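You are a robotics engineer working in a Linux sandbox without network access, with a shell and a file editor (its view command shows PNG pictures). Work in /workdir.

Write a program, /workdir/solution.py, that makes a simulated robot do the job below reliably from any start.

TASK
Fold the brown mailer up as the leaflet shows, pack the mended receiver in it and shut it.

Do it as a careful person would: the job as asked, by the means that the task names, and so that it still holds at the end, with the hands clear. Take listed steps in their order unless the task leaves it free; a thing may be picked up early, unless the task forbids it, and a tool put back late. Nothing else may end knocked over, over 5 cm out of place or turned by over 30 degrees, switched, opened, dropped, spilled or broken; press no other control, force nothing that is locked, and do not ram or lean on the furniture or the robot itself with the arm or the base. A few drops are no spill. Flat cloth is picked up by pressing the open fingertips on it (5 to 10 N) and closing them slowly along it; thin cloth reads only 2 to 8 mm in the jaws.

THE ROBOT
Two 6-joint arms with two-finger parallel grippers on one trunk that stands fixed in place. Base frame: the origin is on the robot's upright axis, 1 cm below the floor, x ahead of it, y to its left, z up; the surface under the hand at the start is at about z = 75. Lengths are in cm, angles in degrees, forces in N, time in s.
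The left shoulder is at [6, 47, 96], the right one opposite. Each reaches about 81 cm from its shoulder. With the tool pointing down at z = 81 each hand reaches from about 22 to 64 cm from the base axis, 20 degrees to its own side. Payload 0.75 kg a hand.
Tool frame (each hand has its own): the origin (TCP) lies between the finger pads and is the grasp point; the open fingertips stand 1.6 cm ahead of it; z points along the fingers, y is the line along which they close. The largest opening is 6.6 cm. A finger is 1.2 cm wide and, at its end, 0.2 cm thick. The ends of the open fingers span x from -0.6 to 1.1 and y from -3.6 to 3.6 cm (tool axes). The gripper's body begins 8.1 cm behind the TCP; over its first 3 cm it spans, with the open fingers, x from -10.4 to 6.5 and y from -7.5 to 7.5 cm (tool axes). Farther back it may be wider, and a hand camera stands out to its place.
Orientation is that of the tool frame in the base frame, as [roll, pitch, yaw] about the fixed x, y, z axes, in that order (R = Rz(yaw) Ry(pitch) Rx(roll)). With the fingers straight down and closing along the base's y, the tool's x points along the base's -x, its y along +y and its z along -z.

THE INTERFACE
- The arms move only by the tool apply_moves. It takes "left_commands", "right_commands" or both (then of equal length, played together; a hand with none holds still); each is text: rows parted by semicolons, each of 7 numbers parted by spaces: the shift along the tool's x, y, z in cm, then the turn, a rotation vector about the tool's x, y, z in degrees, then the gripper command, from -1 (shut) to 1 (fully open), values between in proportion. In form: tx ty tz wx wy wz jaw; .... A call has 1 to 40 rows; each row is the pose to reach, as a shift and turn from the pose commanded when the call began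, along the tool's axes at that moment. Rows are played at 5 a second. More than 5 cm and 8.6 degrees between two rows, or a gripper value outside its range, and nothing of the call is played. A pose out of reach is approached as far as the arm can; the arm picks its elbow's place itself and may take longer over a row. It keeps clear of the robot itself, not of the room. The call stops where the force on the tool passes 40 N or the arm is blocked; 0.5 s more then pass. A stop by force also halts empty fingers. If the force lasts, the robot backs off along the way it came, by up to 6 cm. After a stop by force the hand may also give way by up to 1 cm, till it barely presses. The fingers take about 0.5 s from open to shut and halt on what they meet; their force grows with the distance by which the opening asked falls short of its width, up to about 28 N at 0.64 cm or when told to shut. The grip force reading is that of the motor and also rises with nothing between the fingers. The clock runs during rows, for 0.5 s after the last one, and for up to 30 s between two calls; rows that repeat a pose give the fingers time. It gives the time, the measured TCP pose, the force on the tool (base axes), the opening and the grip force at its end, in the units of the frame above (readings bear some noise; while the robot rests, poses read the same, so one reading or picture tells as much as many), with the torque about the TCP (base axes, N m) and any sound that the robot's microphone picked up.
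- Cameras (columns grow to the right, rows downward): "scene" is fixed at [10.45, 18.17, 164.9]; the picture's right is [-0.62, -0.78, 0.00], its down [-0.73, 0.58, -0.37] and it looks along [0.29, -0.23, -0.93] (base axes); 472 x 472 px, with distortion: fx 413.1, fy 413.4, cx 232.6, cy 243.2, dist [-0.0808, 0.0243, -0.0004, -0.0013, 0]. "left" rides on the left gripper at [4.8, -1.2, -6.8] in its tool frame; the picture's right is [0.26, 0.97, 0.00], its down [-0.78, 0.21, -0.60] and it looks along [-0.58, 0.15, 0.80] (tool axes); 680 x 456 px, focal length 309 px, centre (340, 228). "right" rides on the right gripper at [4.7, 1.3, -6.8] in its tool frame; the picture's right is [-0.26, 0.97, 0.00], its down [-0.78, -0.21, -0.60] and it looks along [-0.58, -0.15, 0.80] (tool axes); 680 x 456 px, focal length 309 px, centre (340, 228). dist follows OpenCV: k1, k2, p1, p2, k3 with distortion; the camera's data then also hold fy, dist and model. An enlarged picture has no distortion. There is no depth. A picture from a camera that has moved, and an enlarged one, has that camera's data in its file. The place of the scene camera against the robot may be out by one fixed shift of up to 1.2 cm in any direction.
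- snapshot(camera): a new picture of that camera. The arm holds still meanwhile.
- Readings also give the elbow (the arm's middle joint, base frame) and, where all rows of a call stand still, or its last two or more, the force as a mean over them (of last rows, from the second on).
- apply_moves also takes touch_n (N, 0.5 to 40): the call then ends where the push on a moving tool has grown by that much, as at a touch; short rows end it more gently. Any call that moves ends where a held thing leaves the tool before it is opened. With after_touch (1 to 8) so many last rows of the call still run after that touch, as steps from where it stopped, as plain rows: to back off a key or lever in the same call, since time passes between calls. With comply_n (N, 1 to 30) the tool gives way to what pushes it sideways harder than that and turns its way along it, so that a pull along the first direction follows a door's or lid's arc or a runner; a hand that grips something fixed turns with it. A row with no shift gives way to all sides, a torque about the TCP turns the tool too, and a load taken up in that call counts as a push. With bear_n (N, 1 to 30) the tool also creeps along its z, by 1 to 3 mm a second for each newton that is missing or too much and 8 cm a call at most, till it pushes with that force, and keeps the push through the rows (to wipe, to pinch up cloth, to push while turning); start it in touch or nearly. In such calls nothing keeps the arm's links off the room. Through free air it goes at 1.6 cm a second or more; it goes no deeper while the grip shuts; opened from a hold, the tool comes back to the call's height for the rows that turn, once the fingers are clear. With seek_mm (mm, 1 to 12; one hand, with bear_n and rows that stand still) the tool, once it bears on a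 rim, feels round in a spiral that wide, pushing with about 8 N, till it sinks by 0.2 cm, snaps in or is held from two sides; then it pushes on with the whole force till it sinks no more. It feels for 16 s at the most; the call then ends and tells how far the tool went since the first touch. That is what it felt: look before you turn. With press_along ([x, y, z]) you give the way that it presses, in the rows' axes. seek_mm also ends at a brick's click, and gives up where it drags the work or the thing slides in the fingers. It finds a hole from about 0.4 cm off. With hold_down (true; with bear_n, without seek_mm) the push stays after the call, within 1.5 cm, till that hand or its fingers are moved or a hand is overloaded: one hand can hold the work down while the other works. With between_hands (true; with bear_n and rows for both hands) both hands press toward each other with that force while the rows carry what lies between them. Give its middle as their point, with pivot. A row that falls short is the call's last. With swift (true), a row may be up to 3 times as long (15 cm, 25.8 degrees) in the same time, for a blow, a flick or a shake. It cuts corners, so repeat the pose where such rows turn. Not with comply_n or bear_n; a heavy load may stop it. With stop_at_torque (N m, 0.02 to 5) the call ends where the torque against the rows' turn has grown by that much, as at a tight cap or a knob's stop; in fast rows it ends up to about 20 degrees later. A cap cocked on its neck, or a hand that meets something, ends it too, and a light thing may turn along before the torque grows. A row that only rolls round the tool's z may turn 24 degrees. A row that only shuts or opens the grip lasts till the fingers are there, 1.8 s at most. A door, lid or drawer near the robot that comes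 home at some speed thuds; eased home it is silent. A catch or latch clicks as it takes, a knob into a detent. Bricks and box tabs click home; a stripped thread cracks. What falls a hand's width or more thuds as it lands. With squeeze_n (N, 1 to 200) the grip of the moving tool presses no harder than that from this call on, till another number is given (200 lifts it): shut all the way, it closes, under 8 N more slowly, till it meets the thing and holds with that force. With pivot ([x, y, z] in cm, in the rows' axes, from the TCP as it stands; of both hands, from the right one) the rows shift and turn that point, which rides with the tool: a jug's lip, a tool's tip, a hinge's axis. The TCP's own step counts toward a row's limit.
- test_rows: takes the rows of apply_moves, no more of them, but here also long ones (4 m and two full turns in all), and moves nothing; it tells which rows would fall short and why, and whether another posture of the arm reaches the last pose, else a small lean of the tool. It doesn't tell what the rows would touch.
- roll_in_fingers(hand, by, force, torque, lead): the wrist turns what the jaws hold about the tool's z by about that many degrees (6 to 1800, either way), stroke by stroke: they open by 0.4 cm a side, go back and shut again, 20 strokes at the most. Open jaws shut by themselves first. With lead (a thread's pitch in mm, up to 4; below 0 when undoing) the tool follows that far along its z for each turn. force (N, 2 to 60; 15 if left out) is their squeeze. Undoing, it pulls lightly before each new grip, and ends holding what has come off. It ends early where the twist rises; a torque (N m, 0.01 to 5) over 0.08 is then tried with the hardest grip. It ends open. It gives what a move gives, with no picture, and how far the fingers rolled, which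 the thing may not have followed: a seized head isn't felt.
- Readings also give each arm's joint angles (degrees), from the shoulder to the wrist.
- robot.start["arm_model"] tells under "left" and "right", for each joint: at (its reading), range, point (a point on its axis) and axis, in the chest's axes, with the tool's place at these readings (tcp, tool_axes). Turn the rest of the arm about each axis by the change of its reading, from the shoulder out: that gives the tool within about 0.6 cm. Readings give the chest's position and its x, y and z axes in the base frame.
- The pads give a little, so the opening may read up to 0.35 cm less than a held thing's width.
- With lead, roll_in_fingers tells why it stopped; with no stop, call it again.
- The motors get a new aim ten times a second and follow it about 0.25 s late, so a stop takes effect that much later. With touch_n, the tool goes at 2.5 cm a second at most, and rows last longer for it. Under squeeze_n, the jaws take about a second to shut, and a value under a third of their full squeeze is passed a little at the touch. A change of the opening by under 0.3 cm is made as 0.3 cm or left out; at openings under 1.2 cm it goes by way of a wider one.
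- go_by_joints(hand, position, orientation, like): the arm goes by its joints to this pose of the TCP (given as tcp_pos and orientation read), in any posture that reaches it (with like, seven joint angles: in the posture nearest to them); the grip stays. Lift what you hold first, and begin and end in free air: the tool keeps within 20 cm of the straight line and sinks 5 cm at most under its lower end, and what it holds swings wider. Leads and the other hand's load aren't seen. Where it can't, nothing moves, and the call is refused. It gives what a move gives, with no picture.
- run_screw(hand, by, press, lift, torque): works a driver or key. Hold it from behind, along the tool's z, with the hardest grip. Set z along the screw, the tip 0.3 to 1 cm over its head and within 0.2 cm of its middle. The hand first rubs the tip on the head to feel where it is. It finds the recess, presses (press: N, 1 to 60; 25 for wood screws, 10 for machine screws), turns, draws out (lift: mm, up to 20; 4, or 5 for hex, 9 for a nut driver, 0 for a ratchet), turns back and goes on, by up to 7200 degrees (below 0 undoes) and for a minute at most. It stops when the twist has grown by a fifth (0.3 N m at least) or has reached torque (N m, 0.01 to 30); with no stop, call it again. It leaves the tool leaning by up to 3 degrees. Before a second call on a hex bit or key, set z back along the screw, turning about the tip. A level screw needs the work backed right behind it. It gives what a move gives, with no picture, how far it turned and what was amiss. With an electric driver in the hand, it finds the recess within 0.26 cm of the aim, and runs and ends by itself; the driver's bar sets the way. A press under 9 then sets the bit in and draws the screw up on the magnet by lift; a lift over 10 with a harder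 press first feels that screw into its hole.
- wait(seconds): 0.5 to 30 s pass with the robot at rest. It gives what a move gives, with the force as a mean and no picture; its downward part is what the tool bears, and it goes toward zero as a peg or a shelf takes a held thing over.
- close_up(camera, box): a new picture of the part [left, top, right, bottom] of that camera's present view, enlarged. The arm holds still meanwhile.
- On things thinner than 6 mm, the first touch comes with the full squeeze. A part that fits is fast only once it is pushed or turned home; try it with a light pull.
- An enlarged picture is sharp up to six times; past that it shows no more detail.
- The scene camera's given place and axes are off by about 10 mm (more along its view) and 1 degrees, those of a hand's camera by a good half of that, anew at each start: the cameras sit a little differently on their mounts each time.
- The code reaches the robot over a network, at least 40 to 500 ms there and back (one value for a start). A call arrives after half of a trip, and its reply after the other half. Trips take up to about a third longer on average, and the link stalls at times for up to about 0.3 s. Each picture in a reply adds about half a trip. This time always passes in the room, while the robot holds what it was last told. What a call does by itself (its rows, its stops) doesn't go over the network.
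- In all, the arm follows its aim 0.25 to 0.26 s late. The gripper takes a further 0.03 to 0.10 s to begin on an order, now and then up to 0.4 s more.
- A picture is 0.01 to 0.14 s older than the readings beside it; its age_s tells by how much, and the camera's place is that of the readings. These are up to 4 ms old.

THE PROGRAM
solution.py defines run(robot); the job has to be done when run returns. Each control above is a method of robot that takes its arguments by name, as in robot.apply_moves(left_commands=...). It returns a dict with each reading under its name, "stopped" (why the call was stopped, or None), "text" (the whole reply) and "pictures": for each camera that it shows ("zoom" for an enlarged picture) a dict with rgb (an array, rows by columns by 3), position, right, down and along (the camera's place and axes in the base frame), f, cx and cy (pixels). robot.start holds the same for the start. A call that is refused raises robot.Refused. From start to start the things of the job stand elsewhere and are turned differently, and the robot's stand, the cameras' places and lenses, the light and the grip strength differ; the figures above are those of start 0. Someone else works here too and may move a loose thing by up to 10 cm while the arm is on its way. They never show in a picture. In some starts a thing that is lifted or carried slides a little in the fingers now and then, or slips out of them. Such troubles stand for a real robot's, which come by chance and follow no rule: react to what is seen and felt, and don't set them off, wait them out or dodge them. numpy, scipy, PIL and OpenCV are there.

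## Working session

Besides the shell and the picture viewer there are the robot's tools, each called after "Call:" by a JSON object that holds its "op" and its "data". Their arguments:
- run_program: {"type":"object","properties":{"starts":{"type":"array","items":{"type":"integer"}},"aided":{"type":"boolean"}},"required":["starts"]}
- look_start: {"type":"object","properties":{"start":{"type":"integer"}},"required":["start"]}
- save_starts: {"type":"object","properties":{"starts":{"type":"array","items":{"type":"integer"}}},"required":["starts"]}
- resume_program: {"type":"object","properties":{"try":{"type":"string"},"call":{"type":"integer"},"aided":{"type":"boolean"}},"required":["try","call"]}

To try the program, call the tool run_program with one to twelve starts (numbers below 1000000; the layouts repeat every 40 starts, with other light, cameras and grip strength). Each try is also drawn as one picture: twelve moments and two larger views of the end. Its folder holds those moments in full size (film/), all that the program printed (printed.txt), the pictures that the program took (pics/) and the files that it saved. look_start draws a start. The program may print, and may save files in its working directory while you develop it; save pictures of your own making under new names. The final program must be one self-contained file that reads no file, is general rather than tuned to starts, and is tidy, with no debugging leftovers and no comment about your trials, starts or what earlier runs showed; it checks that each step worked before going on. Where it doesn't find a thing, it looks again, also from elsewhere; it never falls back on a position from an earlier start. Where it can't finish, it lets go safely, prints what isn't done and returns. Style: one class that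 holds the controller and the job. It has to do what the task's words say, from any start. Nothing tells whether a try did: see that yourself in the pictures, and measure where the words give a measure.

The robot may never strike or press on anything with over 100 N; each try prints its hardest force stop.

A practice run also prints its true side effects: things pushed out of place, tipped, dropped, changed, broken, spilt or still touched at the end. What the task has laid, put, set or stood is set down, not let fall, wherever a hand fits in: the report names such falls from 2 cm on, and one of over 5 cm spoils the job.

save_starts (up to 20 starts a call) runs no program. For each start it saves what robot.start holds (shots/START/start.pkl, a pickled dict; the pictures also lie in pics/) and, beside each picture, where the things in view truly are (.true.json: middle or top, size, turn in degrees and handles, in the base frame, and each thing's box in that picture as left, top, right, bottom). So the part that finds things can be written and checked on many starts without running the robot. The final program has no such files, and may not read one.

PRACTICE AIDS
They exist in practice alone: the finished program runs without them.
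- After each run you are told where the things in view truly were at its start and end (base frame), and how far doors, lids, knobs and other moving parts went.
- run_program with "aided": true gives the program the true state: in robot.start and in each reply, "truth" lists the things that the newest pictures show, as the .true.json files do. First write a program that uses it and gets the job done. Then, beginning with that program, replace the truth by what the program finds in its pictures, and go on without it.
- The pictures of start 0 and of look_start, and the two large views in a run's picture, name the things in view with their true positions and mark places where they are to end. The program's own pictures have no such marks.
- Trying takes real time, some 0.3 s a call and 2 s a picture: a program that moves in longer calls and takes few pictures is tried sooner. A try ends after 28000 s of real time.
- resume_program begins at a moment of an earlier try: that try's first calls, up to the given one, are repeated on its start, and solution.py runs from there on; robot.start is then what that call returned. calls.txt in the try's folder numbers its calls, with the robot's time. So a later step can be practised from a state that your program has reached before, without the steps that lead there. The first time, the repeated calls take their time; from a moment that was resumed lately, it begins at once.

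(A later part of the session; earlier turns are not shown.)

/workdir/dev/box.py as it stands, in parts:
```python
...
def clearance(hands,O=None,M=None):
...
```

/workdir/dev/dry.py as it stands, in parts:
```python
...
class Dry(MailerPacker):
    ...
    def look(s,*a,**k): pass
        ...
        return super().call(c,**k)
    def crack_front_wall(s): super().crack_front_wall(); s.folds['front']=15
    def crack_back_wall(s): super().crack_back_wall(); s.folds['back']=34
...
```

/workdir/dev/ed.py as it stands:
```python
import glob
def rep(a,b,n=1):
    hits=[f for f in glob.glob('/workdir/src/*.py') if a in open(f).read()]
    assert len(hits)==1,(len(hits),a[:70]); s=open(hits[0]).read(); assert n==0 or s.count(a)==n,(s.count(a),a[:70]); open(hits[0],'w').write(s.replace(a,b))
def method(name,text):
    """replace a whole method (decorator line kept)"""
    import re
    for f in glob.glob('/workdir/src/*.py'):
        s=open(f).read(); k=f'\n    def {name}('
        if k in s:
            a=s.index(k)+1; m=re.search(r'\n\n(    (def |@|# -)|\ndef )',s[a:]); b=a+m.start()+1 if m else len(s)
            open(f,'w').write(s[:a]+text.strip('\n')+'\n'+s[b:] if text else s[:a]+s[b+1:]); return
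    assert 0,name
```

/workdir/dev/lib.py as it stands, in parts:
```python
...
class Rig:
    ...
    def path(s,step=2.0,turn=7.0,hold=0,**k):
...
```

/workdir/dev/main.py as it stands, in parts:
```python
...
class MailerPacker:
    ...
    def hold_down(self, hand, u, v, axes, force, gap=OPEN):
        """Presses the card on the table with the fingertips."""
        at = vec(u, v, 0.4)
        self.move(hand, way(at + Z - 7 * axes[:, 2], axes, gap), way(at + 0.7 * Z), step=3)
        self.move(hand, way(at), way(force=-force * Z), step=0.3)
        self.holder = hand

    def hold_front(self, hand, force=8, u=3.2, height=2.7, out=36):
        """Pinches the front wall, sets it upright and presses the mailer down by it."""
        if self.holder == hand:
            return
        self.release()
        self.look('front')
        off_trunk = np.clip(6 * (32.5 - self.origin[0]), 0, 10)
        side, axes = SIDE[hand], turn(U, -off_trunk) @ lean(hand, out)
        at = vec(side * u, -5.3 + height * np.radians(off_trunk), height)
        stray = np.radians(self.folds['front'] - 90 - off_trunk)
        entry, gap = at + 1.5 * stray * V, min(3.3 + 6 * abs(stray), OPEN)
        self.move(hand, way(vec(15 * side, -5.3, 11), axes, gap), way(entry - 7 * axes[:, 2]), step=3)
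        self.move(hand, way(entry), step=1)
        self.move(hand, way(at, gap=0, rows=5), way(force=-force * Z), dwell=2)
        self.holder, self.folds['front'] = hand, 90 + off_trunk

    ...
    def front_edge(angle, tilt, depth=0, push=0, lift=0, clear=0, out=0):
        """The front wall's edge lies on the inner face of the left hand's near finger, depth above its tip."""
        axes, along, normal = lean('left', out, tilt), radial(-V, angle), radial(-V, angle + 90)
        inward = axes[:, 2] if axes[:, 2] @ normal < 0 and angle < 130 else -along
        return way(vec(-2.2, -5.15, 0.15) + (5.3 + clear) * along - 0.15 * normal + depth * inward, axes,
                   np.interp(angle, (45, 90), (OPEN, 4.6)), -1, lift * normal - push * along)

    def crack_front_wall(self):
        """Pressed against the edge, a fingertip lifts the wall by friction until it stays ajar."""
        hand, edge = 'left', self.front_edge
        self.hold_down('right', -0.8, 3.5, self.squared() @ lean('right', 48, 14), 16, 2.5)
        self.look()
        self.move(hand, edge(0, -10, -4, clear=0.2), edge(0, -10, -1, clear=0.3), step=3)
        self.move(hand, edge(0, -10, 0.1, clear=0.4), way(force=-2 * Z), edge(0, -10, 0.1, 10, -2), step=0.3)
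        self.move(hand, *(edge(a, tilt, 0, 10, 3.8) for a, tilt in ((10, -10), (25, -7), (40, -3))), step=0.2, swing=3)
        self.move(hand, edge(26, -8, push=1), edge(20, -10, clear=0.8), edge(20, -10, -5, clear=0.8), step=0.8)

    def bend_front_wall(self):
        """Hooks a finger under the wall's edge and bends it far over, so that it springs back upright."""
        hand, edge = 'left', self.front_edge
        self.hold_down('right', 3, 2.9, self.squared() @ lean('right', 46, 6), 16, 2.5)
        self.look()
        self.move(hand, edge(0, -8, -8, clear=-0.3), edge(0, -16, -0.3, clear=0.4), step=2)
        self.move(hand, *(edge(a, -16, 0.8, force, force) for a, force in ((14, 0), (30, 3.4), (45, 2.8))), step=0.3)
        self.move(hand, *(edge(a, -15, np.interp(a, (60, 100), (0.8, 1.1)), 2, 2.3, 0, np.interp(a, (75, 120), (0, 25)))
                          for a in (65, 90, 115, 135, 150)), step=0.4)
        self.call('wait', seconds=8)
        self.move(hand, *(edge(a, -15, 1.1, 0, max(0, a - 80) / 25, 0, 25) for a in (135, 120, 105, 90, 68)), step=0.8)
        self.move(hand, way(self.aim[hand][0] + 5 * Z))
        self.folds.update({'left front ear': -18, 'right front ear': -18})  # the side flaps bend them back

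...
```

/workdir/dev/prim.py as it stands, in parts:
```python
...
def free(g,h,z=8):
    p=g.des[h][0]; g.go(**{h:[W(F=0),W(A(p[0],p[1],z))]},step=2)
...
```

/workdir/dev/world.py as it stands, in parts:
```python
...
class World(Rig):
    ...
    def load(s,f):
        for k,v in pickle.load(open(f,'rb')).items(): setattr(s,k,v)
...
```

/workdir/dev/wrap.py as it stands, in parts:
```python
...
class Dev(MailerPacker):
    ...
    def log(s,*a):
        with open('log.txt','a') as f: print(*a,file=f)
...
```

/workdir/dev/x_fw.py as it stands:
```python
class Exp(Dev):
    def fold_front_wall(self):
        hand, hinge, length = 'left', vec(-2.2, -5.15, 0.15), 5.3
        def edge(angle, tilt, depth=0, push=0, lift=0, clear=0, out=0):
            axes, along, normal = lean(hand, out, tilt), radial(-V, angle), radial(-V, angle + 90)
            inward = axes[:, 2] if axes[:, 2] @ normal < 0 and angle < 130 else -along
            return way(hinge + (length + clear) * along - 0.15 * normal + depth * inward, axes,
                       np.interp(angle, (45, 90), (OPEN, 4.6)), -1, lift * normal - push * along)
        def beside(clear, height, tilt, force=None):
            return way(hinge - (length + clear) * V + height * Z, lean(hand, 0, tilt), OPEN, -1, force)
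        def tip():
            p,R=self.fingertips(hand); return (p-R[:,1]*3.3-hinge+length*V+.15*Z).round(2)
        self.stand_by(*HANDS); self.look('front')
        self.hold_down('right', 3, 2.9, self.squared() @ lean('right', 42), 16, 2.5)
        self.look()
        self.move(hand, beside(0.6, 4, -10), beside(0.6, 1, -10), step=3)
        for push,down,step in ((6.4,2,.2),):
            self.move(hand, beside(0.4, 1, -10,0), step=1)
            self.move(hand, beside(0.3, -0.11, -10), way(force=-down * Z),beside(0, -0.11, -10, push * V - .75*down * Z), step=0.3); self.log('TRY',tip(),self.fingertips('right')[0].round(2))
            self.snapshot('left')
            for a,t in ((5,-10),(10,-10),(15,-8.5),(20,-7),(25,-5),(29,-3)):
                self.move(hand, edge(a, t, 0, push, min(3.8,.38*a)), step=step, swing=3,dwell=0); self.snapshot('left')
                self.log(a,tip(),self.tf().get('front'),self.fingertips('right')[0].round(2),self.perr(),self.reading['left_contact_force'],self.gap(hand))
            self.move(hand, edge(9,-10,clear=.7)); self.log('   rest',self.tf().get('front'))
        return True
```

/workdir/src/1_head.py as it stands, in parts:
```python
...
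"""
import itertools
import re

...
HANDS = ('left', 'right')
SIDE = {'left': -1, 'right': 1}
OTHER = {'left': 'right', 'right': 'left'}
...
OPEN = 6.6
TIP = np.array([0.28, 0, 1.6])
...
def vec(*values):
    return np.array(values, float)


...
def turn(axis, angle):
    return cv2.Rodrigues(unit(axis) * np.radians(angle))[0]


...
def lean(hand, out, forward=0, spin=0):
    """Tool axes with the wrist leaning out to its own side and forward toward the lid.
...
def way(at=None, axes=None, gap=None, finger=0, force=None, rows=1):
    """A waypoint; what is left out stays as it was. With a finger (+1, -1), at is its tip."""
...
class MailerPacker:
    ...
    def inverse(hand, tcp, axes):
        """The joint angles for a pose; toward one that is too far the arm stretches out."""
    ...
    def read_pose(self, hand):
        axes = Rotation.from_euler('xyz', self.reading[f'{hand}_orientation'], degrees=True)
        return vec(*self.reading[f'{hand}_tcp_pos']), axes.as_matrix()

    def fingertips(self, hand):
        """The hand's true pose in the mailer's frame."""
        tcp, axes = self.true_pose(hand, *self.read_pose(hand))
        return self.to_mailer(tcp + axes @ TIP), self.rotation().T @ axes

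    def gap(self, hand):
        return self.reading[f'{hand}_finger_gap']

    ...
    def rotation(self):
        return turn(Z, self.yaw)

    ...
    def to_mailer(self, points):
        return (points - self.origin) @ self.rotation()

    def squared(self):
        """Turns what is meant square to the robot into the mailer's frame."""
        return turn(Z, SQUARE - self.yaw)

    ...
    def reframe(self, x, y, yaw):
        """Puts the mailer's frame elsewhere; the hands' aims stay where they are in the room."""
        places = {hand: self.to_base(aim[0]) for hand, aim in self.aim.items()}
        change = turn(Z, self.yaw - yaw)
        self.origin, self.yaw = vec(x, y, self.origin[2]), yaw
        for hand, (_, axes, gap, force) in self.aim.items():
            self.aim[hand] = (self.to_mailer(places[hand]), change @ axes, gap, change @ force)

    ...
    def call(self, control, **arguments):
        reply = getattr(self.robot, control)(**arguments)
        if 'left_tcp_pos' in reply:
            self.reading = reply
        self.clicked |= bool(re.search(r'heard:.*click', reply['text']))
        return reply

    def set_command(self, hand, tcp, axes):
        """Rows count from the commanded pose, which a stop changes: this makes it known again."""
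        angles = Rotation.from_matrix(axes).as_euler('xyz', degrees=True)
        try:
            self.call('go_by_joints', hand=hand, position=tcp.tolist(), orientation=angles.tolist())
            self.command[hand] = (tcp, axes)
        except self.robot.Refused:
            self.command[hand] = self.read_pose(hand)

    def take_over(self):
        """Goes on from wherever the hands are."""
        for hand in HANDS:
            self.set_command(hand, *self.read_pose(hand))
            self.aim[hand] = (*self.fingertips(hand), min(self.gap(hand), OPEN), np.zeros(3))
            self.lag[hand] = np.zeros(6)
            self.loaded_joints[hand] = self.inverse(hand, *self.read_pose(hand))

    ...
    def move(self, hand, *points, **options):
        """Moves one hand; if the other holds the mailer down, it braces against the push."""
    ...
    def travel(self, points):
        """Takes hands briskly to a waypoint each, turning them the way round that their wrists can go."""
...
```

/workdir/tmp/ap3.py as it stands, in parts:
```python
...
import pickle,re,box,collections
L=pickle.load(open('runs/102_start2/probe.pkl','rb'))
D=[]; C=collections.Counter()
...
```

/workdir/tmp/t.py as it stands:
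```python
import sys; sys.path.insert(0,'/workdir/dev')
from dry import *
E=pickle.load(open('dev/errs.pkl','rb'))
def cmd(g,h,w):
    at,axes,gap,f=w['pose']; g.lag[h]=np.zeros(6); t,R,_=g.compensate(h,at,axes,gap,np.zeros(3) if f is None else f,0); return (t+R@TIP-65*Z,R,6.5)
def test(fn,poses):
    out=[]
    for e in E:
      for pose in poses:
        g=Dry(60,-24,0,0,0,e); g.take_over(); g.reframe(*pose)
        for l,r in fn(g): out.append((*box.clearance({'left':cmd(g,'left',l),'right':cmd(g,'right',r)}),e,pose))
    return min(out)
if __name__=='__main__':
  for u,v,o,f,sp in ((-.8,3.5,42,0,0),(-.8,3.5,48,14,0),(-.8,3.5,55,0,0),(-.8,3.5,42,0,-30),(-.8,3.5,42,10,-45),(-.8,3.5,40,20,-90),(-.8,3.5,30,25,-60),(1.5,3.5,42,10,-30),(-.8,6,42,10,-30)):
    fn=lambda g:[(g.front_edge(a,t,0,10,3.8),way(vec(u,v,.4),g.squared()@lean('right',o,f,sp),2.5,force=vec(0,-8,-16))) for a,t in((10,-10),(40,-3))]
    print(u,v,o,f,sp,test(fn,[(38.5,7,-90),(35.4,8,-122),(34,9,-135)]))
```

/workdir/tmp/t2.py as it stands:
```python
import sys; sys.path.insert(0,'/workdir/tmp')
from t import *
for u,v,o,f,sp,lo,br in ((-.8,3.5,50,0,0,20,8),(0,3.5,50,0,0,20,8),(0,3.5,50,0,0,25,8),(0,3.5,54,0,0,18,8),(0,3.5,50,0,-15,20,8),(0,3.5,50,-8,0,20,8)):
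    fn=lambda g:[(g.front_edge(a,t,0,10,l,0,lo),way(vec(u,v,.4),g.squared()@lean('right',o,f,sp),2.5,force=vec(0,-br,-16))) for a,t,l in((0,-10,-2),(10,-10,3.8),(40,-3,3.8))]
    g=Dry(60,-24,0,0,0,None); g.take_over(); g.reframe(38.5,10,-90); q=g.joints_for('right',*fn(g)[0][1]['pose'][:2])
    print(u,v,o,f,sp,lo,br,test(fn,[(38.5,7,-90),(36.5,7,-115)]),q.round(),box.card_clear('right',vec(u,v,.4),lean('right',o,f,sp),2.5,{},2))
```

```bash
cd /workdir && sed -i 's/^for u,v,o,f,sp,lo,br in .*/for u,v,o,f,sp,lo,br in ((-.8,3.5,42,0,-90,20,8),(0,3.5,42,0,-90,20,8),(0,3.5,42,0,-90,15,8),(0,3.5,42,0,-90,25,8),(0,3.5,42,0,-70,20,8),(0,3.5,42,0,-110,20,8),(0,3.5,42,-10,-90,20,8),(0,3.5,44,0,0,32,8),(0,3.5,50,0,-180,0,8),(0,3.5,25,0,-180,10,8)):/; s/sp),2.5,{},2/sp),0,{},2/' tmp/t2.py && python3 tmp/t2.py | sed 's/[a-zA-Z]*\/f[+-]@[^ ]* *//g'
```

```text
-0.8 3.5 42 0 -90 20 8 (np.float64(-0.9903162840777449), 'left f-/f+', 16, (38.5, 7, -90)) [50. 64. 52. 44. 38. 21.] RO/rail@8.0:1.64 rbe/rail@7.9:1.64
0 3.5 42 0 -90 20 8 (np.float64(-0.7234564276913877), 'left f-/f+', 16, (38.5, 7, -90)) [50. 62. 55. 46. 37. 19.] RO/rail@8.0:1.58 rbe/rail@8.0:1.58
0 3.5 42 0 -90 15 8 (np.float64(-0.821071361934893), 'left f-/f+', 16, (38.5, 7, -90)) [50. 62. 55. 46. 37. 19.] RO/rail@8.0:1.58 rbe/rail@8.0:1.58
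0 3.5 42 0 -90 25 8 (np.float64(-0.8221240865081128), 'left f-/f+', 16, (38.5, 7, -90)) [50. 62. 55. 46. 37. 19.] RO/rail@8.0:1.58 rbe/rail@8.0:1.58
0 3.5 42 0 -70 20 8 (np.float64(-0.8756624533012367), 'left f-/f+', 16, (38.5, 7, -90)) [50. 62. 55. 45. 37. -7.] RO/rail@8.2:1.42 rbe/rail@8.0:1.54 RT/rail@8.9:2.0
0 3.5 42 0 -110 20 8 (np.float64(-0.48411681976868337), 'left f+/f+', 2, (38.5, 7, -90)) [50. 62. 56. 46. 37. 44.] RO/rail@8.4:1.12 RT/rail@8.9:1.41 RI/rail@9.4:1.78
0 3.5 42 -10 -90 20 8 (np.float64(-0.9267694064433911), 'left f-/f+', 16, (38.5, 7, -90)) [52. 59. 63. 45. 26. 13.] RO/rail@8.3:1.29 rbe/rail@7.7:1.9
0 3.5 44 0 0 32 8 (np.float64(0.43024895748364145), 'right dummy/dummy', 16, (38.5, 7, -90)) [ 50.  61.  57.  50.  36. -76.] RO/cam@7.1:1.39 
0 3.5 50 0 -180 0 8 (np.float64(0.5451431494188119), 'left f+/cam', 2, (38.5, 7, -90)) [48. 61. 63. 67. 34. 87.] RI/dummy@12.6:-0.5 table/dummy@0:-0.46 RT/dummy@10.8:1.15 RO/dummy@10.3:1.67
0 3.5 25 0 -180 10 8 (np.float64(-2.861775669229902), 'left dummy/body', 33, (38.5, 7, -90)) [ 53.  71.  31.  17.  59. 137.] 
```

```bash
cd /workdir && cat > tmp/t3.py <<'E'
import sys; sys.path.insert(0,'/workdir/tmp')
from t import *
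pairs=[]
def add(label,fn,poses,k=4):
    out=[]
    for e in E:
      for pose in poses:
        g=Dry(60,-24,0,0,0,e); g.take_over(); g.reframe(*pose)
        for l,r in fn(g):
            P={h:(*cmd(g,h,w)[:2],w['pose'][2]) for h,w in zip(HANDS,(l,r))}; out.append((box.clearance(P)[0],len(out),P))
    for c,_,P in sorted(out)[:k]: pairs.append((label,c,{h:(p+65*Z,R,gp) for h,(p,R,gp) in P.items()}))
for u,v,o,f,sp,lo,br in ((-.8,3.5,42,0,0,0,8),(0,3.5,44,0,0,25,8),(0,3.5,42,0,-90,20,8),(0,3.5,42,0,-90,12,8),(0,3.5,42,0,-110,12,8),(0,3.5,42,0,-180,0,8),(0,3.5,42,0,-180,12,8)):
    add(f'crack {u} {o} {sp} {lo}',lambda g:[(g.front_edge(a,t,0,10,l,0,lo),way(vec(u,v,.4),g.squared()@lean('right',o,f,sp),2.5*(sp%180==0),force=vec(0,-br,-16))) for a,t,l in((0,-10,-2),(10,-10,3.8),(40,-3,3.8))],[(38.5,7,-90),(36.5,7,-115)])
add('bend',lambda g:[(g.front_edge(a,-16,.8,f,f),way(vec(3,2.9,.4),g.squared()@lean('right',42),2.5,force=vec(0,-1.1*f,-16))) for a,f in((30,3.4),(45,2.8),(65,2.2))],[(38.5,7,-90)])
for o in (30,36):
  for h in HANDS:
    s=SIDE[h]
    add(f'latch {h} {o}',lambda g:[(way(vec(s*7.95,v,z),turn(U,20)@lean(h,out,0,-90),gap,force=-f*Z),way(vec(-s*3.2,-5.3,2.7),lean(OTHER[h],o),0,force=-8*Z))[::-s] for v,z,out,gap,f in((-2,2.3,-5,0,2),(-2,1.7,-2,0,16),(-3,7.2,8,0,0),(-1.5,5.7,6,0,15))],[(38,4,-90),(36.3,12,-90)])
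pickle.dump(pairs,open('tmp/pairs.pkl','wb'))
E
python3 tmp/t3.py; cat > dev/x_probe.py <<'E'
class Exp(Dev):
    def rows(s,hand,poses):
        start,frame=s.command[hand]
        return ';'.join(' '.join(f'{n:.4f}' for n in (*(p-R@TIP-start)@frame,*Rotation.from_matrix(frame.T@R).as_rotvec(degrees=True),g/3.3-1)) for p,R,g in poses)
    def survey(s):
        last=None; res={}
        for label,c,P in pickle.load(open('/workdir/tmp/pairs.pkl','rb')):
            if label!=last: s.travel({h:way(s.to_mailer(vec(36,5-18*SIDE[h],92)),s.rotation().T@P[h][1],P[h][2],force=0) for h in HANDS})
            last=label; ds=np.arange(8,-7.9,-.4)
            t=s.robot.test_rows(**{h+'_commands':s.rows(h,[(P[h][0]-SIDE[h]*d/2*V,*P[h][1:]) for d in ds]) for h in HANDS})['text']
            ms=[(int(a),b) for a,b in re.findall(r'\(row (\d+): ([^;]*)',t)]
            res.setdefault(label,[]).append(f"{c:.1f}:{-ds[min(ms)[0]-1]-.2:.1f}{'' if 'other arm' in min(ms)[1] else min(ms)[1][:7]}" if ms else f'{c:.1f}:free')
            s.log(label,res[label][-1])
        return True
E
./build dev "until=1,cls=Exp" dev/x_probe.py
```

```text
(no output)
```

Call:
{"op": "run_program", "data": {"starts": [2], "aided": true}}

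```text
start 2: the program ran to its end; ended at 40 s after 48 calls; force stops 0; side effects: none; picture: runs/103_start2/film.png
truly, at the start (base frame, cm): brown mailer middle [37.4, 8.4, 74.5], turned -57.0 degrees; mended receiver middle [48.1, -15.7, 75.5], turned 80.0 degrees; brown mailer inside top [37.7, 8.6, 74.6], turned -57.0 degrees; brown mailer right front ear middle [36.5, -4.3, 74.5], turned to -0.0 degrees (shut 90.0, open 0.0); brown mailer right wall top middle [45.0, -3.3, 74.5], turned to -0.0 degrees (shut 90.0, open 0.0); brown mailer right outer wall middle [43.3, -0.8, 74.5], turned to -0.0 degrees (shut 90.0, open 0.0); brown mailer right inner wall middle [46.5, -5.7, 74.5], turned to -0.0 degrees (shut 90.0, open 0.0); brown mailer front wall middle [30.8, 4.2, 74.5], turned to 0.0 degrees (shut 90.0, open 0.0); brown mailer left back ear middle [38.2, 21.2, 74.5], turned to 0.0 degrees (shut 90.0, open 0.0); brown mailer left wall top middle [29.8, 20.2, 74.5], turned to -0.0 degrees (shut 90.0, open 0.0); brown mailer left outer wall middle [31.4, 17.7, 74.5], turned to -0.0 degrees (shut 90.0, open 0.0); brown mailer left inner wall middle [28.2, 22.6, 74.5], turned to -0.0 degrees (shut 90.0, open 0.0); brown mailer left lid wing middle [45.4, 24.5, 74.5], turned to 0.0 degrees (shut 90.0, open 0.0); brown mailer back wall middle [43.9, 12.7, 74.5], turned to -0.0 degrees (shut 90.0, open 0.0); brown mailer left front ear middle [25.4, 12.8, 74.5], turned to -0.0 degrees (shut 90.0, open 0.0); brown mailer right back ear middle [49.3, 4.0, 74.5], turned to 0.0 degrees (shut 90.0, open 0.0)
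truly, at the end (base frame, cm): brown mailer middle [37.4, 8.4, 74.5], turned -57.0 degrees; mended receiver middle [48.1, -15.7, 75.5], turned 80.0 degrees; brown mailer inside top [37.7, 8.6, 74.6], turned -57.0 degrees; brown mailer left outer wall middle [31.4, 17.7, 74.5], turned to -0.0 degrees (shut 90.0, open 0.0); brown mailer left wall top middle [29.8, 20.2, 74.5], turned to -0.0 degrees (shut 90.0, open 0.0); brown mailer left back ear middle [38.2, 21.2, 74.5], turned to 0.0 degrees (shut 90.0, open 0.0); brown mailer left inner wall middle [28.2, 22.6, 74.5], turned to -0.0 degrees (shut 90.0, open 0.0); brown mailer left front ear middle [25.4, 12.8, 74.5], turned to -0.0 degrees (shut 90.0, open 0.0); brown mailer back wall middle [43.9, 12.7, 74.5], turned to -0.0 degrees (shut 90.0, open 0.0); brown mailer right front ear middle [36.5, -4.3, 74.5], turned to -0.0 degrees (shut 90.0, open 0.0); brown mailer left lid wing middle [45.4, 24.5, 74.5], turned to 0.0 degrees (shut 90.0, open 0.0); brown mailer front wall middle [30.8, 4.2, 74.5], turned to 0.0 degrees (shut 90.0, open 0.0); brown mailer right inner wall middle [46.5, -5.7, 74.5], turned to -0.0 degrees (shut 90.0, open 0.0); brown mailer lid middle [50.3, 16.8, 74.5], turned to -0.0 degrees (shut 90.0, open 0.0); brown mailer right wall top middle [45.0, -3.3, 74.5], turned to -0.0 degrees (shut 90.0, open 0.0); brown mailer right outer wall middle [43.3, -0.8, 74.5], turned to -0.0 degrees (shut 90.0, open 0.0)
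truly, parts that move: brown mailer right front ear turns from 90 (shut) to 0 (open) degrees: -0 at the start, -0 to -0 on the way, -0 at the end; brown mailer right wall top turns from 90 (shut) to 0 (open) degrees: -0 at the start, -0 to -0 on the way, -0 at the end; brown mailer right outer wall turns from 90 (shut) to 0 (open) degrees: -0 at the start, -0 to -0 on the way, -0 at the end; brown mailer right inner wall turns from 90 (shut) to 0 (open) degrees: -0 at the start, -0 to -0 on the way, -0 at the end; brown mailer front wall turns from 90 (shut) to 0 (open) degrees: 0 at the start, 0 to 0 on the way, 0 at the end; brown mailer left back ear turns from 90 (shut) to 0 (open) degrees: 0 at the start, 0 to 0 on the way, 0 at the end; brown mailer left wall top turns from 90 (shut) to 0 (open) degrees: -0 at the start, -0 to -0 on the way, -0 at the end; brown mailer left outer wall turns from 90 (shut) to 0 (open) degrees: -0 at the start, -0 to -0 on the way, -0 at the end
finding the mailer: a pose was out of reach
The hands could not be taken clear: a pose was out of reach
Not done: finding the mailer
```

```bash
cd /workdir && awk '{v=$NF; $NF=""; if(!($0 in a)) o[n++]=$0; a[$0]=a[$0]" "v} END{for(i=0;i<n;i++) print o[i],a[o[i]]}' runs/103_start2/log.txt | grep -v ' travel'
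```

```text
== 0 finding the mailer n2 clock2   real1
crack -0.8 42 0 0   -2.2:free -2.2:free -2.2:free -2.2:free
crack 0 44 0 25   -0.9:free -0.5:free -0.5:free -0.4:free
crack 0 42 -90 20   0.8:free 0.8:free 1.0:free 1.0:free
crack 0 42 -90 12   -0.1:free 0.2:free 0.2:free 0.2:free
crack 0 42 -110 12   0.4:free 0.5:free 0.5:free 0.6:free
crack 0 42 -180 0   -0.8:free -0.4:free -0.3:free -0.2:free
crack 0 42 -180 12   0.6:free 0.6:free 0.6:free 0.9:free
!! 10 ['right hand out of reach, approached as far as the arm can: row 13 (row 13: joint 6 at its end (1 is at the   sho']
TROUBLE 12 RuntimeError: a pose was out of reach ['survey',   'travel']
. 15 let_go l[0.1 0.   0.1]g6.6
. 16 withdraw l[0.1 0.   0.1]g6.6
!! 18 ['right hand out of reach, approached as far as the arm can: row 6 (row 6: joint 6 at its end (1 is at the   shoul']
END n20 clock40   real21
```

```bash
cd /workdir && cat > tmp/ap4.py <<'E'
import sys; sys.path.insert(0,'/workdir/dev')
from main import *
import pickle,re,box,collections
L=pickle.load(open('runs/102_start2/probe.pkl','rb'))
f=lambda S,k:(S[k][0],S[k][1],6.5)
for i,(A,B,t) in enumerate(L[:40]):
    c=[box.clearance({'left':f(A,j),'right':f(B,j)})[0] for j in range(len(A))]
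    k=next((j+1 for j,x in enumerate(c) if x<0),None)
    print(i,k,round(min(c),1),re.sub(r'(\d+)(, \d+)*, (\d+)',r'\1..\3',t.replace('\n','|'))[:110])
E
python3 tmp/ap4.py; grep -A3 -m1 "^92\b" runs/100_start20/calls.txt | cut -c1-600
```

```text
0 7 -3.0 left hand would fall short: row 14 (row 14: the arm would meet the other arm; short by 0.4 cm and 0.0 degrees;
1 28 -1.3 left hand would fall short: row 40 (row 40: joint 2 at its end (1 is at the shoulder); short by 0.4 cm and 0.0
2 24 -1.3 right hand would fall short: row 37..40 (row 37: joint 2 at its end (1 is at the shoulder); short by 0.3 cm an
3 13 -2.7 every row is in reach
4 9 -2.9 every row is in reach
5 10 -2.8 every row is in reach
6 9 -2.9 every row is in reach
7 5 -3.0 every row is in reach
8 13 -2.8 every row is in reach
9 12 -2.9 right hand would fall short: row 39..40 (row 39: joint 2 at its end (1 is at the shoulder); short by 0.4 cm an
10 17 -1.9 every row is in reach
11 16 -1.6 every row is in reach
12 25 -1.3 every row is in reach
13 20 -1.7 every row is in reach
14 15 -3.0 right hand would fall short: row 19 (row 19: the arm would meet the other arm; short by 0.5 cm and 0.0 degrees
15 24 -1.3 left hand would fall short: row 40 (row 40: the arm would meet the other arm; short by 0.6 cm and 0.0 degrees;
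16 14 -2.9 every row is in reach
17 12 -2.0 every row is in reach
18 18 -2.0 every row is in reach
19 23 -1.3 left hand would fall short: row 24..40 (row 24: joint 2 at its end (1 is at the shoulder); short by 0.4 cm and
20 11 -3.0 every row is in reach
21 7 -3.0 right hand would fall short: row 14 (row 14: the arm would meet the other arm; short by 0.5 cm and 0.0 degrees
22 13 -3.0 left hand would fall short: row 13 (row 13: the arm would meet the other arm; short by 0.5 cm and 0.0 degrees;
23 17 -1.3 every row is in reach
24 16 -2.2 every row is in reach
25 11 -2.9 left hand would fall short: row 19 (row 19: the arm would meet the other arm; short by 0.3 cm and 0.0 degrees;
26 4 -2.9 every row is in reach
27 25 -1.3 right hand would fall short: row 20..40 (row 20: joint 2 at its end (1 is at the shoulder); short by 0.3 cm an
28 13 -2.9 left hand would fall short: row 15 (row 15: the arm would meet the other arm; short by 0.5 cm and 0.0 degrees;
29 16 -2.8 every row is in reach
30 21 -2.8 every row is in reach
31 14 -1.7 every row is in reach
32 16 -2.9 every row is in reach
33 25 -1.3 every row is in reach
34 24 -1.6 every row is in reach
35 14 -1.3 right hand would fall short: row 38..40 (row 38: joint 2 at its end (1 is at the shoulder); short by 0.4 cm an
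36 25 -1.3 every row is in reach
37 30 -1.0 every row is in reach
38 8 -3.0 every row is in reach
39 25 -1.3 every row is in reach
92 161.9 s apply_moves
93 165.7 s apply_moves
94 168.2 s apply_moves
95 170.9 s apply_moves
```

```bash
cd /workdir && cat > dev/x_probe.py <<'E'
class Exp(Dev):
    def rows(s,hand,poses):
        start,frame=s.command[hand]
        return ';'.join(' '.join(f'{n:.4f}' for n in (*(p-R@TIP-start)@frame,*Rotation.from_matrix(frame.T@R).as_rotvec(degrees=True),g/3.3-1)) for p,R,g in poses)
    def survey(s):
        out=[]; rng=np.random.default_rng(0)
        for sl,sr,o,gl,gr,n in ((0,0,42,6.6,2.5,70),(-90,0,33,0,0,70),(0,-90,42,6.6,0,60),(-90,0,-5,6.6,6.6,30),(0,0,-5,6.6,6.6,30)):
          s.travel({'right':way(s.to_mailer(vec(37,-6,86)),lean('right',o,0,sr),gr),'left':way(s.to_mailer(vec(37,26,86)),lean('left',10,0,sl),gl)})
          t,R=s.read_pose('right'); B=(t+R@TIP,R,gr); t,R=s.command['right']; C=(t+R@TIP,R,gr)
          for i in range(n):
            Rl=turn(Z,-90)@lean('left',rng.uniform(-5,25),rng.uniform(-22,5),sl)
            dx,dz=rng.uniform(-8,8),rng.uniform(-4,6); ds=np.arange(17,-13,-.75)+10*(o<0)
            A=[(vec(37+dx,d-3,86+dz),Rl,gl) for d in ds]
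            out.append((A,B,C,s.robot.test_rows(left_commands=s.rows('left',A))['text']))
        pickle.dump(out,open('probe.pkl','wb')); return True
E
./build dev "until=1,cls=Exp" dev/x_probe.py
```

```text
(no output)
```

Call:
{"op": "run_program", "data": {"starts": [2], "aided": true}}

```text
start 2: the program ran to its end; ended at 47 s after 267 calls; force stops 0; side effects: none; picture: runs/104_start2/film.png
truly, at the start (base frame, cm): brown mailer middle [37.4, 8.4, 74.5], turned -57.0 degrees; mended receiver middle [48.1, -15.7, 75.5], turned 80.0 degrees; brown mailer inside top [37.7, 8.6, 74.6], turned -57.0 degrees; brown mailer right front ear middle [36.5, -4.3, 74.5], turned to -0.0 degrees (shut 90.0, open 0.0); brown mailer right wall top middle [45.0, -3.3, 74.5], turned to -0.0 degrees (shut 90.0, open 0.0); brown mailer right outer wall middle [43.3, -0.8, 74.5], turned to -0.0 degrees (shut 90.0, open 0.0); brown mailer right inner wall middle [46.5, -5.7, 74.5], turned to -0.0 degrees (shut 90.0, open 0.0); brown mailer front wall middle [30.8, 4.2, 74.5], turned to 0.0 degrees (shut 90.0, open 0.0); brown mailer left back ear middle [38.2, 21.2, 74.5], turned to 0.0 degrees (shut 90.0, open 0.0); brown mailer left wall top middle [29.8, 20.2, 74.5], turned to -0.0 degrees (shut 90.0, open 0.0); brown mailer left outer wall middle [31.4, 17.7, 74.5], turned to -0.0 degrees (shut 90.0, open 0.0); brown mailer left inner wall middle [28.2, 22.6, 74.5], turned to -0.0 degrees (shut 90.0, open 0.0); brown mailer left lid wing middle [45.4, 24.5, 74.5], turned to 0.0 degrees (shut 90.0, open 0.0); brown mailer back wall middle [43.9, 12.7, 74.5], turned to -0.0 degrees (shut 90.0, open 0.0); brown mailer left front ear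 middle [25.4, 12.8, 74.5], turned to -0.0 degrees (shut 90.0, open 0.0); brown mailer right back ear middle [49.3, 4.0, 74.5], turned to 0.0 degrees (shut 90.0, open 0.0)
truly, at the end (base frame, cm): brown mailer middle [37.4, 8.4, 74.5], turned -57.0 degrees; mended receiver middle [48.1, -15.7, 75.5], turned 80.0 degrees; brown mailer inside top [37.7, 8.6, 74.6], turned -57.0 degrees; brown mailer right front ear middle [36.5, -4.3, 74.5], turned to -0.0 degrees (shut 90.0, open 0.0); brown mailer left back ear middle [38.2, 21.2, 74.5], turned to 0.0 degrees (shut 90.0, open 0.0); brown mailer right outer wall middle [43.3, -0.8, 74.5], turned to -0.0 degrees (shut 90.0, open 0.0); brown mailer right wall top middle [45.0, -3.3, 74.5], turned to -0.0 degrees (shut 90.0, open 0.0); brown mailer left lid wing middle [45.4, 24.5, 74.5], turned to 0.0 degrees (shut 90.0, open 0.0); brown mailer right inner wall middle [46.5, -5.7, 74.5], turned to -0.0 degrees (shut 90.0, open 0.0); brown mailer left wall top middle [29.8, 20.2, 74.5], turned to -0.0 degrees (shut 90.0, open 0.0); brown mailer left inner wall middle [28.2, 22.6, 74.5], turned to -0.0 degrees (shut 90.0, open 0.0); brown mailer left outer wall middle [31.4, 17.7, 74.5], turned to -0.0 degrees (shut 90.0, open 0.0); brown mailer front wall middle [30.8, 4.2, 74.5], turned to 0.0 degrees (shut 90.0, open 0.0); brown mailer right back ear middle [49.3, 4.0, 74.5], turned to 0.0 degrees (shut 90.0, open 0.0); brown mailer back wall middle [43.9, 12.7, 74.5], turned to -0.0 degrees (shut 90.0, open 0.0); brown mailer lid middle [50.3, 16.8, 74.5], turned to -0.0 degrees (shut 90.0, open 0.0)
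truly, parts that move: brown mailer right front ear turns from 90 (shut) to 0 (open) degrees: -0 at the start, -0 to -0 on the way, -0 at the end; brown mailer right wall top turns from 90 (shut) to 0 (open) degrees: -0 at the start, -0 to -0 on the way, -0 at the end; brown mailer right outer wall turns from 90 (shut) to 0 (open) degrees: -0 at the start, -0 to -0 on the way, -0 at the end; brown mailer right inner wall turns from 90 (shut) to 0 (open) degrees: -0 at the start, -0 to -0 on the way, -0 at the end; brown mailer front wall turns from 90 (shut) to 0 (open) degrees: 0 at the start, 0 to 0 on the way, 0 at the end; brown mailer left back ear turns from 90 (shut) to 0 (open) degrees: 0 at the start, 0 to 0 on the way, 0 at the end; brown mailer left wall top turns from 90 (shut) to 0 (open) degrees: -0 at the start, -0 to -0 on the way, -0 at the end; brown mailer left outer wall turns from 90 (shut) to 0 (open) degrees: -0 at the start, -0 to -0 on the way, -0 at the end
The receiver is packed and the mailer is shut.
```

```bash
cd /workdir && cat > tmp/ap3.py <<'E'
import sys; sys.path.insert(0,'/workdir/dev')
from main import *
import pickle,re,box,collections
L=pickle.load(open('runs/104_start2/probe.pkl','rb'))
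C=collections.Counter(); by=[collections.defaultdict(list) for _ in 'ab']; free=[]
for A,B,Cm,t in L:
    ms=[(int(a),b) for a,b in re.findall(r'\(row (\d+): ([^;]*)',t)]
    C[min(ms)[1][:30] if ms else 'free']+=1
    if ms and 'other arm' in min(ms)[1] and min(ms)[0]>1:
        k=min(ms)[0]-1
        for d,O in zip(by,(B,Cm)):
            c=box.clearance({'left':A[k-1],'right':O}); d['/'.join(sorted(c[1].split()[1].replace('+','').replace('-','').split('/')))].append(round(float(c[0]),1))
    elif not ms: free.append(round(float(min(box.clearance({'left':a,'right':B})[0] for a in A[::3])),1))
print(C,sorted(free))
for d in by:
  for k,v in d.items(): print(k,len(v),np.percentile(v,(0,10,50,90,100)).round(1))
  print()
E
python3 tmp/ap3.py
```

```text
Counter({'the arm would meet the other a': 170, 'the arm is stretched': 50, 'joint 2 at its end (1 is at th': 29, 'free': 11}) [-2.3, -2.1, -1.8, -1.5, -1.3, -1.3, -1.3, -1.3, -1.3, -1.3, -1.3]
dummy/dummy 62 [-2.2 -2.1 -1.8 -1.   0. ]
body/dummy 11 [-1.8 -1.3 -0.4  0.7  1.4]
dummy/rail 54 [-2.2 -1.9 -1.3  0.2  1.7]
dummy/f 8 [-2.1 -2.1 -1.6 -1.5 -1.4]
f/f 4 [-0.9 -0.9 -0.9 -0.5 -0.4]
f/rail 15 [-1.3 -1.3 -0.8  0.5  0.8]
rail/rail 13 [-1.3 -1.3 -1.1  0.6  1. ]
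body/rail 1 [-1.6 -1.6 -1.6 -1.6 -1.6]
cam/dummy 2 [-2.  -2.  -2.  -1.9 -1.9]

dummy/dummy 55 [-2.2 -2.1 -1.8 -1.2 -0.7]
body/dummy 18 [-2.1 -1.8 -0.4  1.5  1.7]
dummy/rail 55 [-2.2 -1.9 -1.4 -0.3  0.5]
f/rail 16 [-1.3 -1.3 -1.1  0.2  0.3]
f/f 3 [-1.  -1.  -0.9 -0.7 -0.7]
rail/rail 17 [-1.3 -1.3 -0.8  0.7  0.9]
cam/dummy 3 [-2.2 -2.1 -1.9 -1.8 -1.8]
dummy/f 3 [-2.2 -2.2 -2.1 -2.  -2. ]
```

```bash
cd /workdir && cat > tmp/ap5.py <<'E'
import sys; sys.path.insert(0,'/workdir/dev')
from main import *
import pickle,re,box,collections
L=pickle.load(open('runs/104_start2/probe.pkl','rb'))
for i,(A,B,Cm,t) in enumerate(L):
    if i%9==0:
        c=[box.clearance({'left':a,'right':B}) for a in A]; k=next((j for j,x in enumerate(c) if x[0]<0),None)
        print(i,k and k+1,k and c[k][1],re.sub(r'(\d+)(, \d+)*, (\d+)',r'\1..\3',t.replace('\n','|'))[28:200])
E
python3 tmp/ap5.py
```

```text
0 29 left f+/f+ 
9 28 left f-/f- row 23..40 (row 23: joint 2 at its end (1 is at the shoulder); short by 0.8 cm and 0.0 degrees; no clear posture reaches the last pose from here)
18 16 right dummy/dummy row 25..40 (row 25: the arm would meet the other arm; short by 0.9 cm and 0.0 degrees; no clear posture reaches the last pose from here)
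27 16 left dummy/f- row 21..40 (row 21: the arm would meet the other arm; short by 0.6 cm and 0.0 degrees; no clear posture reaches the last pose from here)
36 25 left rail/dummy row 32..40 (row 32: the arm is stretched; short by 0.8 cm and 0.0 degrees; no clear posture reaches the last pose from here)
45 29 left f+/f+ 
54 22 right dummy/dummy row 32..40 (row 32: the arm is stretched; short by 0.7 cm and 0.0 degrees; no clear posture reaches the last pose from here)
63 21 right dummy/dummy row 31..40 (row 31: the arm would meet the other arm; short by 0.8 cm and 0.0 degrees; no clear posture reaches the last pose from here; it does with the tool turned by [-2
72 24 left rail/f+ row 32..40 (row 32: the arm would meet the other arm; short by 1.0 cm and 0.0 degrees; no clear posture reaches the last pose from here; it does with the tool turned by [-2
81 26 left dummy/dummy row 36..40 (row 36: the arm would meet the other arm; short by 0.6 cm and 0.0 degrees; no clear posture reaches the last pose from here; it does with the tool turned by [-2
90 26 left rail/rail row 27..40 (row 27: the arm would meet the other arm; short by 1.0 cm and 0.0 degrees; no clear posture reaches the last pose from here; it does with the tool turned by [-3
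99 25 right dummy/rail row 37..40 (row 37: the arm would meet the other arm; short by 0.7 cm and 0.0 degrees; no clear posture reaches the last pose from here; it does with the tool turned by [-2
108 22 left rail/dummy row 25..40 (row 25: the arm would meet the other arm; short by 0.9 cm and 0.0 degrees; no clear posture reaches the last pose from here)
117 23 left rail/f+ row 27..40 (row 27: the arm would meet the other arm; short by 0.5 cm and 0.0 degrees; no clear posture reaches the last pose from here)
126 22 left dummy/dummy row 27..40 (row 27: the arm is stretched; short by 0.8 cm and 0.0 degrees; no clear posture reaches the last pose from here)
135 21 left rail/dummy row 27..40 (row 27: the arm would meet the other arm; short by 0.8 cm and 0.0 degrees; no clear posture reaches the last pose from here; it does with the tool turned by [-2
144 29 left f+/f+ row 38..40 (row 38: the arm would meet the other arm; short by 0.5 cm and 0.0 degrees; no clear posture reaches the last pose from here; it does with the tool turned by [-2
153 14 right rail/dummy row 24..40 (row 24: the arm would meet the other arm; short by 0.5 cm and 0.0 degrees; no clear posture reaches the last pose from here)
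162 18 left dummy/rail row 26..40 (row 26: the arm would meet the other arm; short by 0.4 cm and 0.0 degrees; no clear posture reaches the last pose from here)
171 26 left rail/rail row 25..40 (row 25: the arm would meet the other arm; short by 0.3 cm and 0.0 degrees; no clear posture reaches the last pose from here)
180 22 left dummy/body row 29..40 (row 29: the arm is stretched; short by 0.9 cm and 0.0 degrees; no clear posture reaches the last pose from here)
189 28 left rail/rail row 29..40 (row 29: the arm is stretched; short by 0.5 cm and 0.0 degrees; no clear posture reaches the last pose from here)
198 14 right rail/dummy row 23..40 (row 23: joint 2 at its end (1 is at the shoulder); short by 0.9 cm and 0.0 degrees; no clear posture reaches the last pose from here)
207 21 right dummy/f- row 30..40 (row 30: the arm would meet the other arm; short by 0.6 cm and 0.0 degrees; no clear posture reaches the last pose from here)
216 20 left rail/dummy row 30..40 (row 30: the arm would meet the other arm; short by 0.8 cm and 0.0 degrees; no clear posture reaches the last pose from here)
225 28 left body/dummy 
234 9 right dummy/dummy row 18..40 (row 18: the arm would meet the other arm; short by 0.7 cm and 0.0 degrees; no clear posture reaches the last pose from here)
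243 13 left dummy/dummy row 24..40 (row 24: the arm would meet the other arm; short by 1.0 cm and 0.0 degrees; no clear posture reaches the last pose from here)
252 30 left rail/rail row 33..40 (row 33: the arm would meet the other arm; short by 0.6 cm and 0.0 degrees; another posture of the arm reaches the last pose)
```

```bash
cd /workdir && cat > tmp/e.py <<'E'
import sys; sys.path.insert(0,'/workdir/dev')
from ed import *
rep("self.squared() @ lean('right', 46, 6), 16, 2.5)","self.squared() @ lean('right', 42), 16, 2.5)")
rep("u=3.2, height=2.7, out=36):","u=3.2, height=2.4, out=31):")
method('crack_front_wall','''
    def crack_front_wall(self):
        """Pressed against the edge, a fingertip lifts the wall by friction until it stays ajar."""
        hand, edge = 'left', functools.partial(self.front_edge, out=16)
        self.hold_down('right', -0.3, 3.5, self.squared() @ lean('right', 43), 16, 2.5)
        self.look()
        self.move(hand, edge(0, -10, -4, clear=0.2), edge(0, -10, -1, clear=0.3), step=3)
        self.move(hand, edge(0, -10, clear=0.4), way(force=-2 * Z), edge(0, -10, 0, 10, -2), step=0.3)
        self.move(hand, *(edge(a, tilt, 0, 10, 3.8) for a, tilt in ((10, -10), (25, -7), (40, -3))), step=0.2, swing=3)
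        self.move(hand, edge(26, -8, push=1), edge(20, -10, clear=0.8), edge(20, -10, -5, clear=0.8), step=0.8)
''')
rep("import itertools\n","import contextlib\nimport functools\nimport itertools\n")
# --- recovery
method('set_command','''
    def set_command(self, hand, tcp, axes, likely=None):
        """Rows count from the commanded pose, which a stop changes: this makes it known again.

        Where that is refused, the likely pose has to do until the hand is back in free air.
        """
        angles = Rotation.from_matrix(axes).as_euler('xyz', degrees=True)
        try:
            reply = self.call('go_by_joints', hand=hand, position=tcp.tolist(), orientation=angles.tolist())
            self.adrift[hand] = bool(reply['stopped'])
        except self.robot.Refused:
            self.adrift[hand] = True
        self.command[hand] = likely or self.read_pose(hand) if self.adrift[hand] else (tcp, axes)
''')
method('take_over','''
    def take_over(self, likely=None):
        """Goes on from wherever the hands are, and lets them stop pushing."""
        for hand in HANDS:
            self.set_command(hand, *self.read_pose(hand), likely and likely[hand])
            self.aim[hand] = (*self.fingertips(hand), min(self.gap(hand), OPEN), np.zeros(3))
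            self.lag[hand] = np.zeros(6)
            self.loaded_joints[hand] = self.inverse(hand, *self.read_pose(hand))
''')
E
python3 tmp/e.py; grep -h "out of reach" runs/100*/log.txt | head -3; V=2 ./lg 100/20 3 3 | head -22; grep -rh "row .*short by" runs/0[0-9]*/printed.txt | head -3 | cut -c1-700
```

```text
  !! 210  ["left hand out of reach, approached as far as the arm can: row 10 (row 10: the arm would meet the robot's body;"]
  TROUBLE 212 RuntimeError: a pose was out of reach ['fold_ears', 'fold_ear', 'move']
  !! 215  ["left hand out of reach, approached as far as the arm can: row 4 (row 4: the arm would meet the robot's body; s"]
#### runs/100_start20
== 3 folding the front wall n87 clock145 real96
 look 87 at[38.7 7.4 73.2 -89.4] err[-.3 0 -.3 -.4] FW=-5/0 1s
  88 hold_down r[-.1 -.2 -.1]g2.5
  89 hold_down r[-.1 -.1 .3]g2.5
 look 90 at[38.8 7.2 73.2 -89.4] err[-.1 -.2 -.3 -.4] 0s
  91 crack_front_wall l[.1 .2 .1]g6.6
 !! 92 ['right hand out of reach, approached as far as the arm can: row 9 (row 9: the arm would meet the other arm; sho']
 TROUBLE 94 RuntimeError: a pose was out of reach ['fold_front_wall', 'crack_front_wall', 'move']
  97 let_go l[-1.4 4.3 .9]g6.6 FW=10
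  98 withdraw l[-1.5 2.8 .1]g6.6
  99 travel l[-2.3 2.5 .4]g6.6
  100 let_go r[-1.4 -6.1 -3.7]g4.5
  101 withdraw r[-2 -4.1 -2.6]g4.5
  102 travel r[-2.2 -3.4 -2.3]g6.6
 look 104 at[34.5 5.8 73.2 -84.6] err[-.1 -.1 -.3 .4] FW=10/10 1s
  105 hold_down r[-1.9 -4.3 -.4]g2.4
 !! 106 stopped in row 6 (right hand): the force on the tool passed its limit at 46 N (the reading []
 TROUBLE 108 RuntimeError: stopped in row 6 (right hand): the force on the tool passed its limit at 46 N (the readings are from after the stop); the commanded pose ['fold_front_wall', 'bend_front_wall
  111 let_go l[0 0 0]g6.6
  112 withdraw l[-.1 0 0]g6.6
  113 travel l[-.2 0 -.1]g6.6
left hand would fall short: row 1 (row 1: the arm is stretched; short by 58.9 cm and 0.0 degrees; no clear posture reaches the last pose from here)
left hand would fall short: row 1 (row 1: the arm would meet the other arm; short by 4.5 cm and 0.0 degrees; no clear posture reaches the last pose from here; it does with the tool turned by [-30.0, 0.0, 0.0] degrees about the base axes)
```

```bash
cd /workdir && cat > tmp/e.py <<'E'
import sys; sys.path.insert(0,'/workdir/dev')
from ed import *
method('set_command','''
    def set_command(self, hand, tcp, axes):
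        """Rows count from the commanded pose, which a stop changes: this makes it known again."""
        angles = Rotation.from_matrix(axes).as_euler('xyz', degrees=True)
        self.adrift[hand] = True
        with contextlib.suppress(self.robot.Refused):
            reply = self.call('go_by_joints', hand=hand, position=tcp.tolist(), orientation=angles.tolist())
            self.adrift[hand] = bool(reply['stopped'])
        self.command[hand] = self.read_pose(hand) if self.adrift[hand] else (tcp, axes)
''')
method('take_over','''
    def take_over(self):
        """Goes on from wherever the hands are."""
        for hand in HANDS:
            self.set_command(hand, *self.read_pose(hand))
            self.aim[hand] = (*self.fingertips(hand), min(self.gap(hand), OPEN), np.zeros(3))
            self.lag[hand] = np.zeros(6)
            self.loaded_joints[hand] = self.inverse(hand, *self.read_pose(hand))
''')
E
python3 tmp/e.py; grep -rh "passed its limit" runs/*/printed.txt | sort | uniq | tail -3 | cut -c1-700;  grep -rh "left the tool" runs/*/printed.txt runs/*/log.txt | tail -2 | cut -c1-600; grep -rh "blocked" runs/*/printed.txt | tail -2 | cut -c1-500; grep -c "go_by_joints" runs/100*/calls.txt; grep -h -i "refus" runs/100*/calls.txt | head
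```

```text
folding the front wall: stopped in row 6 (right hand): the force on the tool passed its limit at 46 N (the readings are from after the stop); the commanded pose is now the measured one
laying the mailer out: stopped in row 4 (left hand): the force on the tool passed its limit at 40 N (the readings are from after the stop); the commanded pose is now the measured one
  !! 120 stopped in row 3 (left hand): the held thing left the tool; the comman []
  !! 124 stopped in row 3 (left hand): the held thing left the tool; the comman []
runs/100_start12/calls.txt:4
runs/100_start16/calls.txt:6
runs/100_start2/calls.txt:6
runs/100_start20/calls.txt:10
runs/100_start33/calls.txt:2
runs/100_start5/calls.txt:10
```

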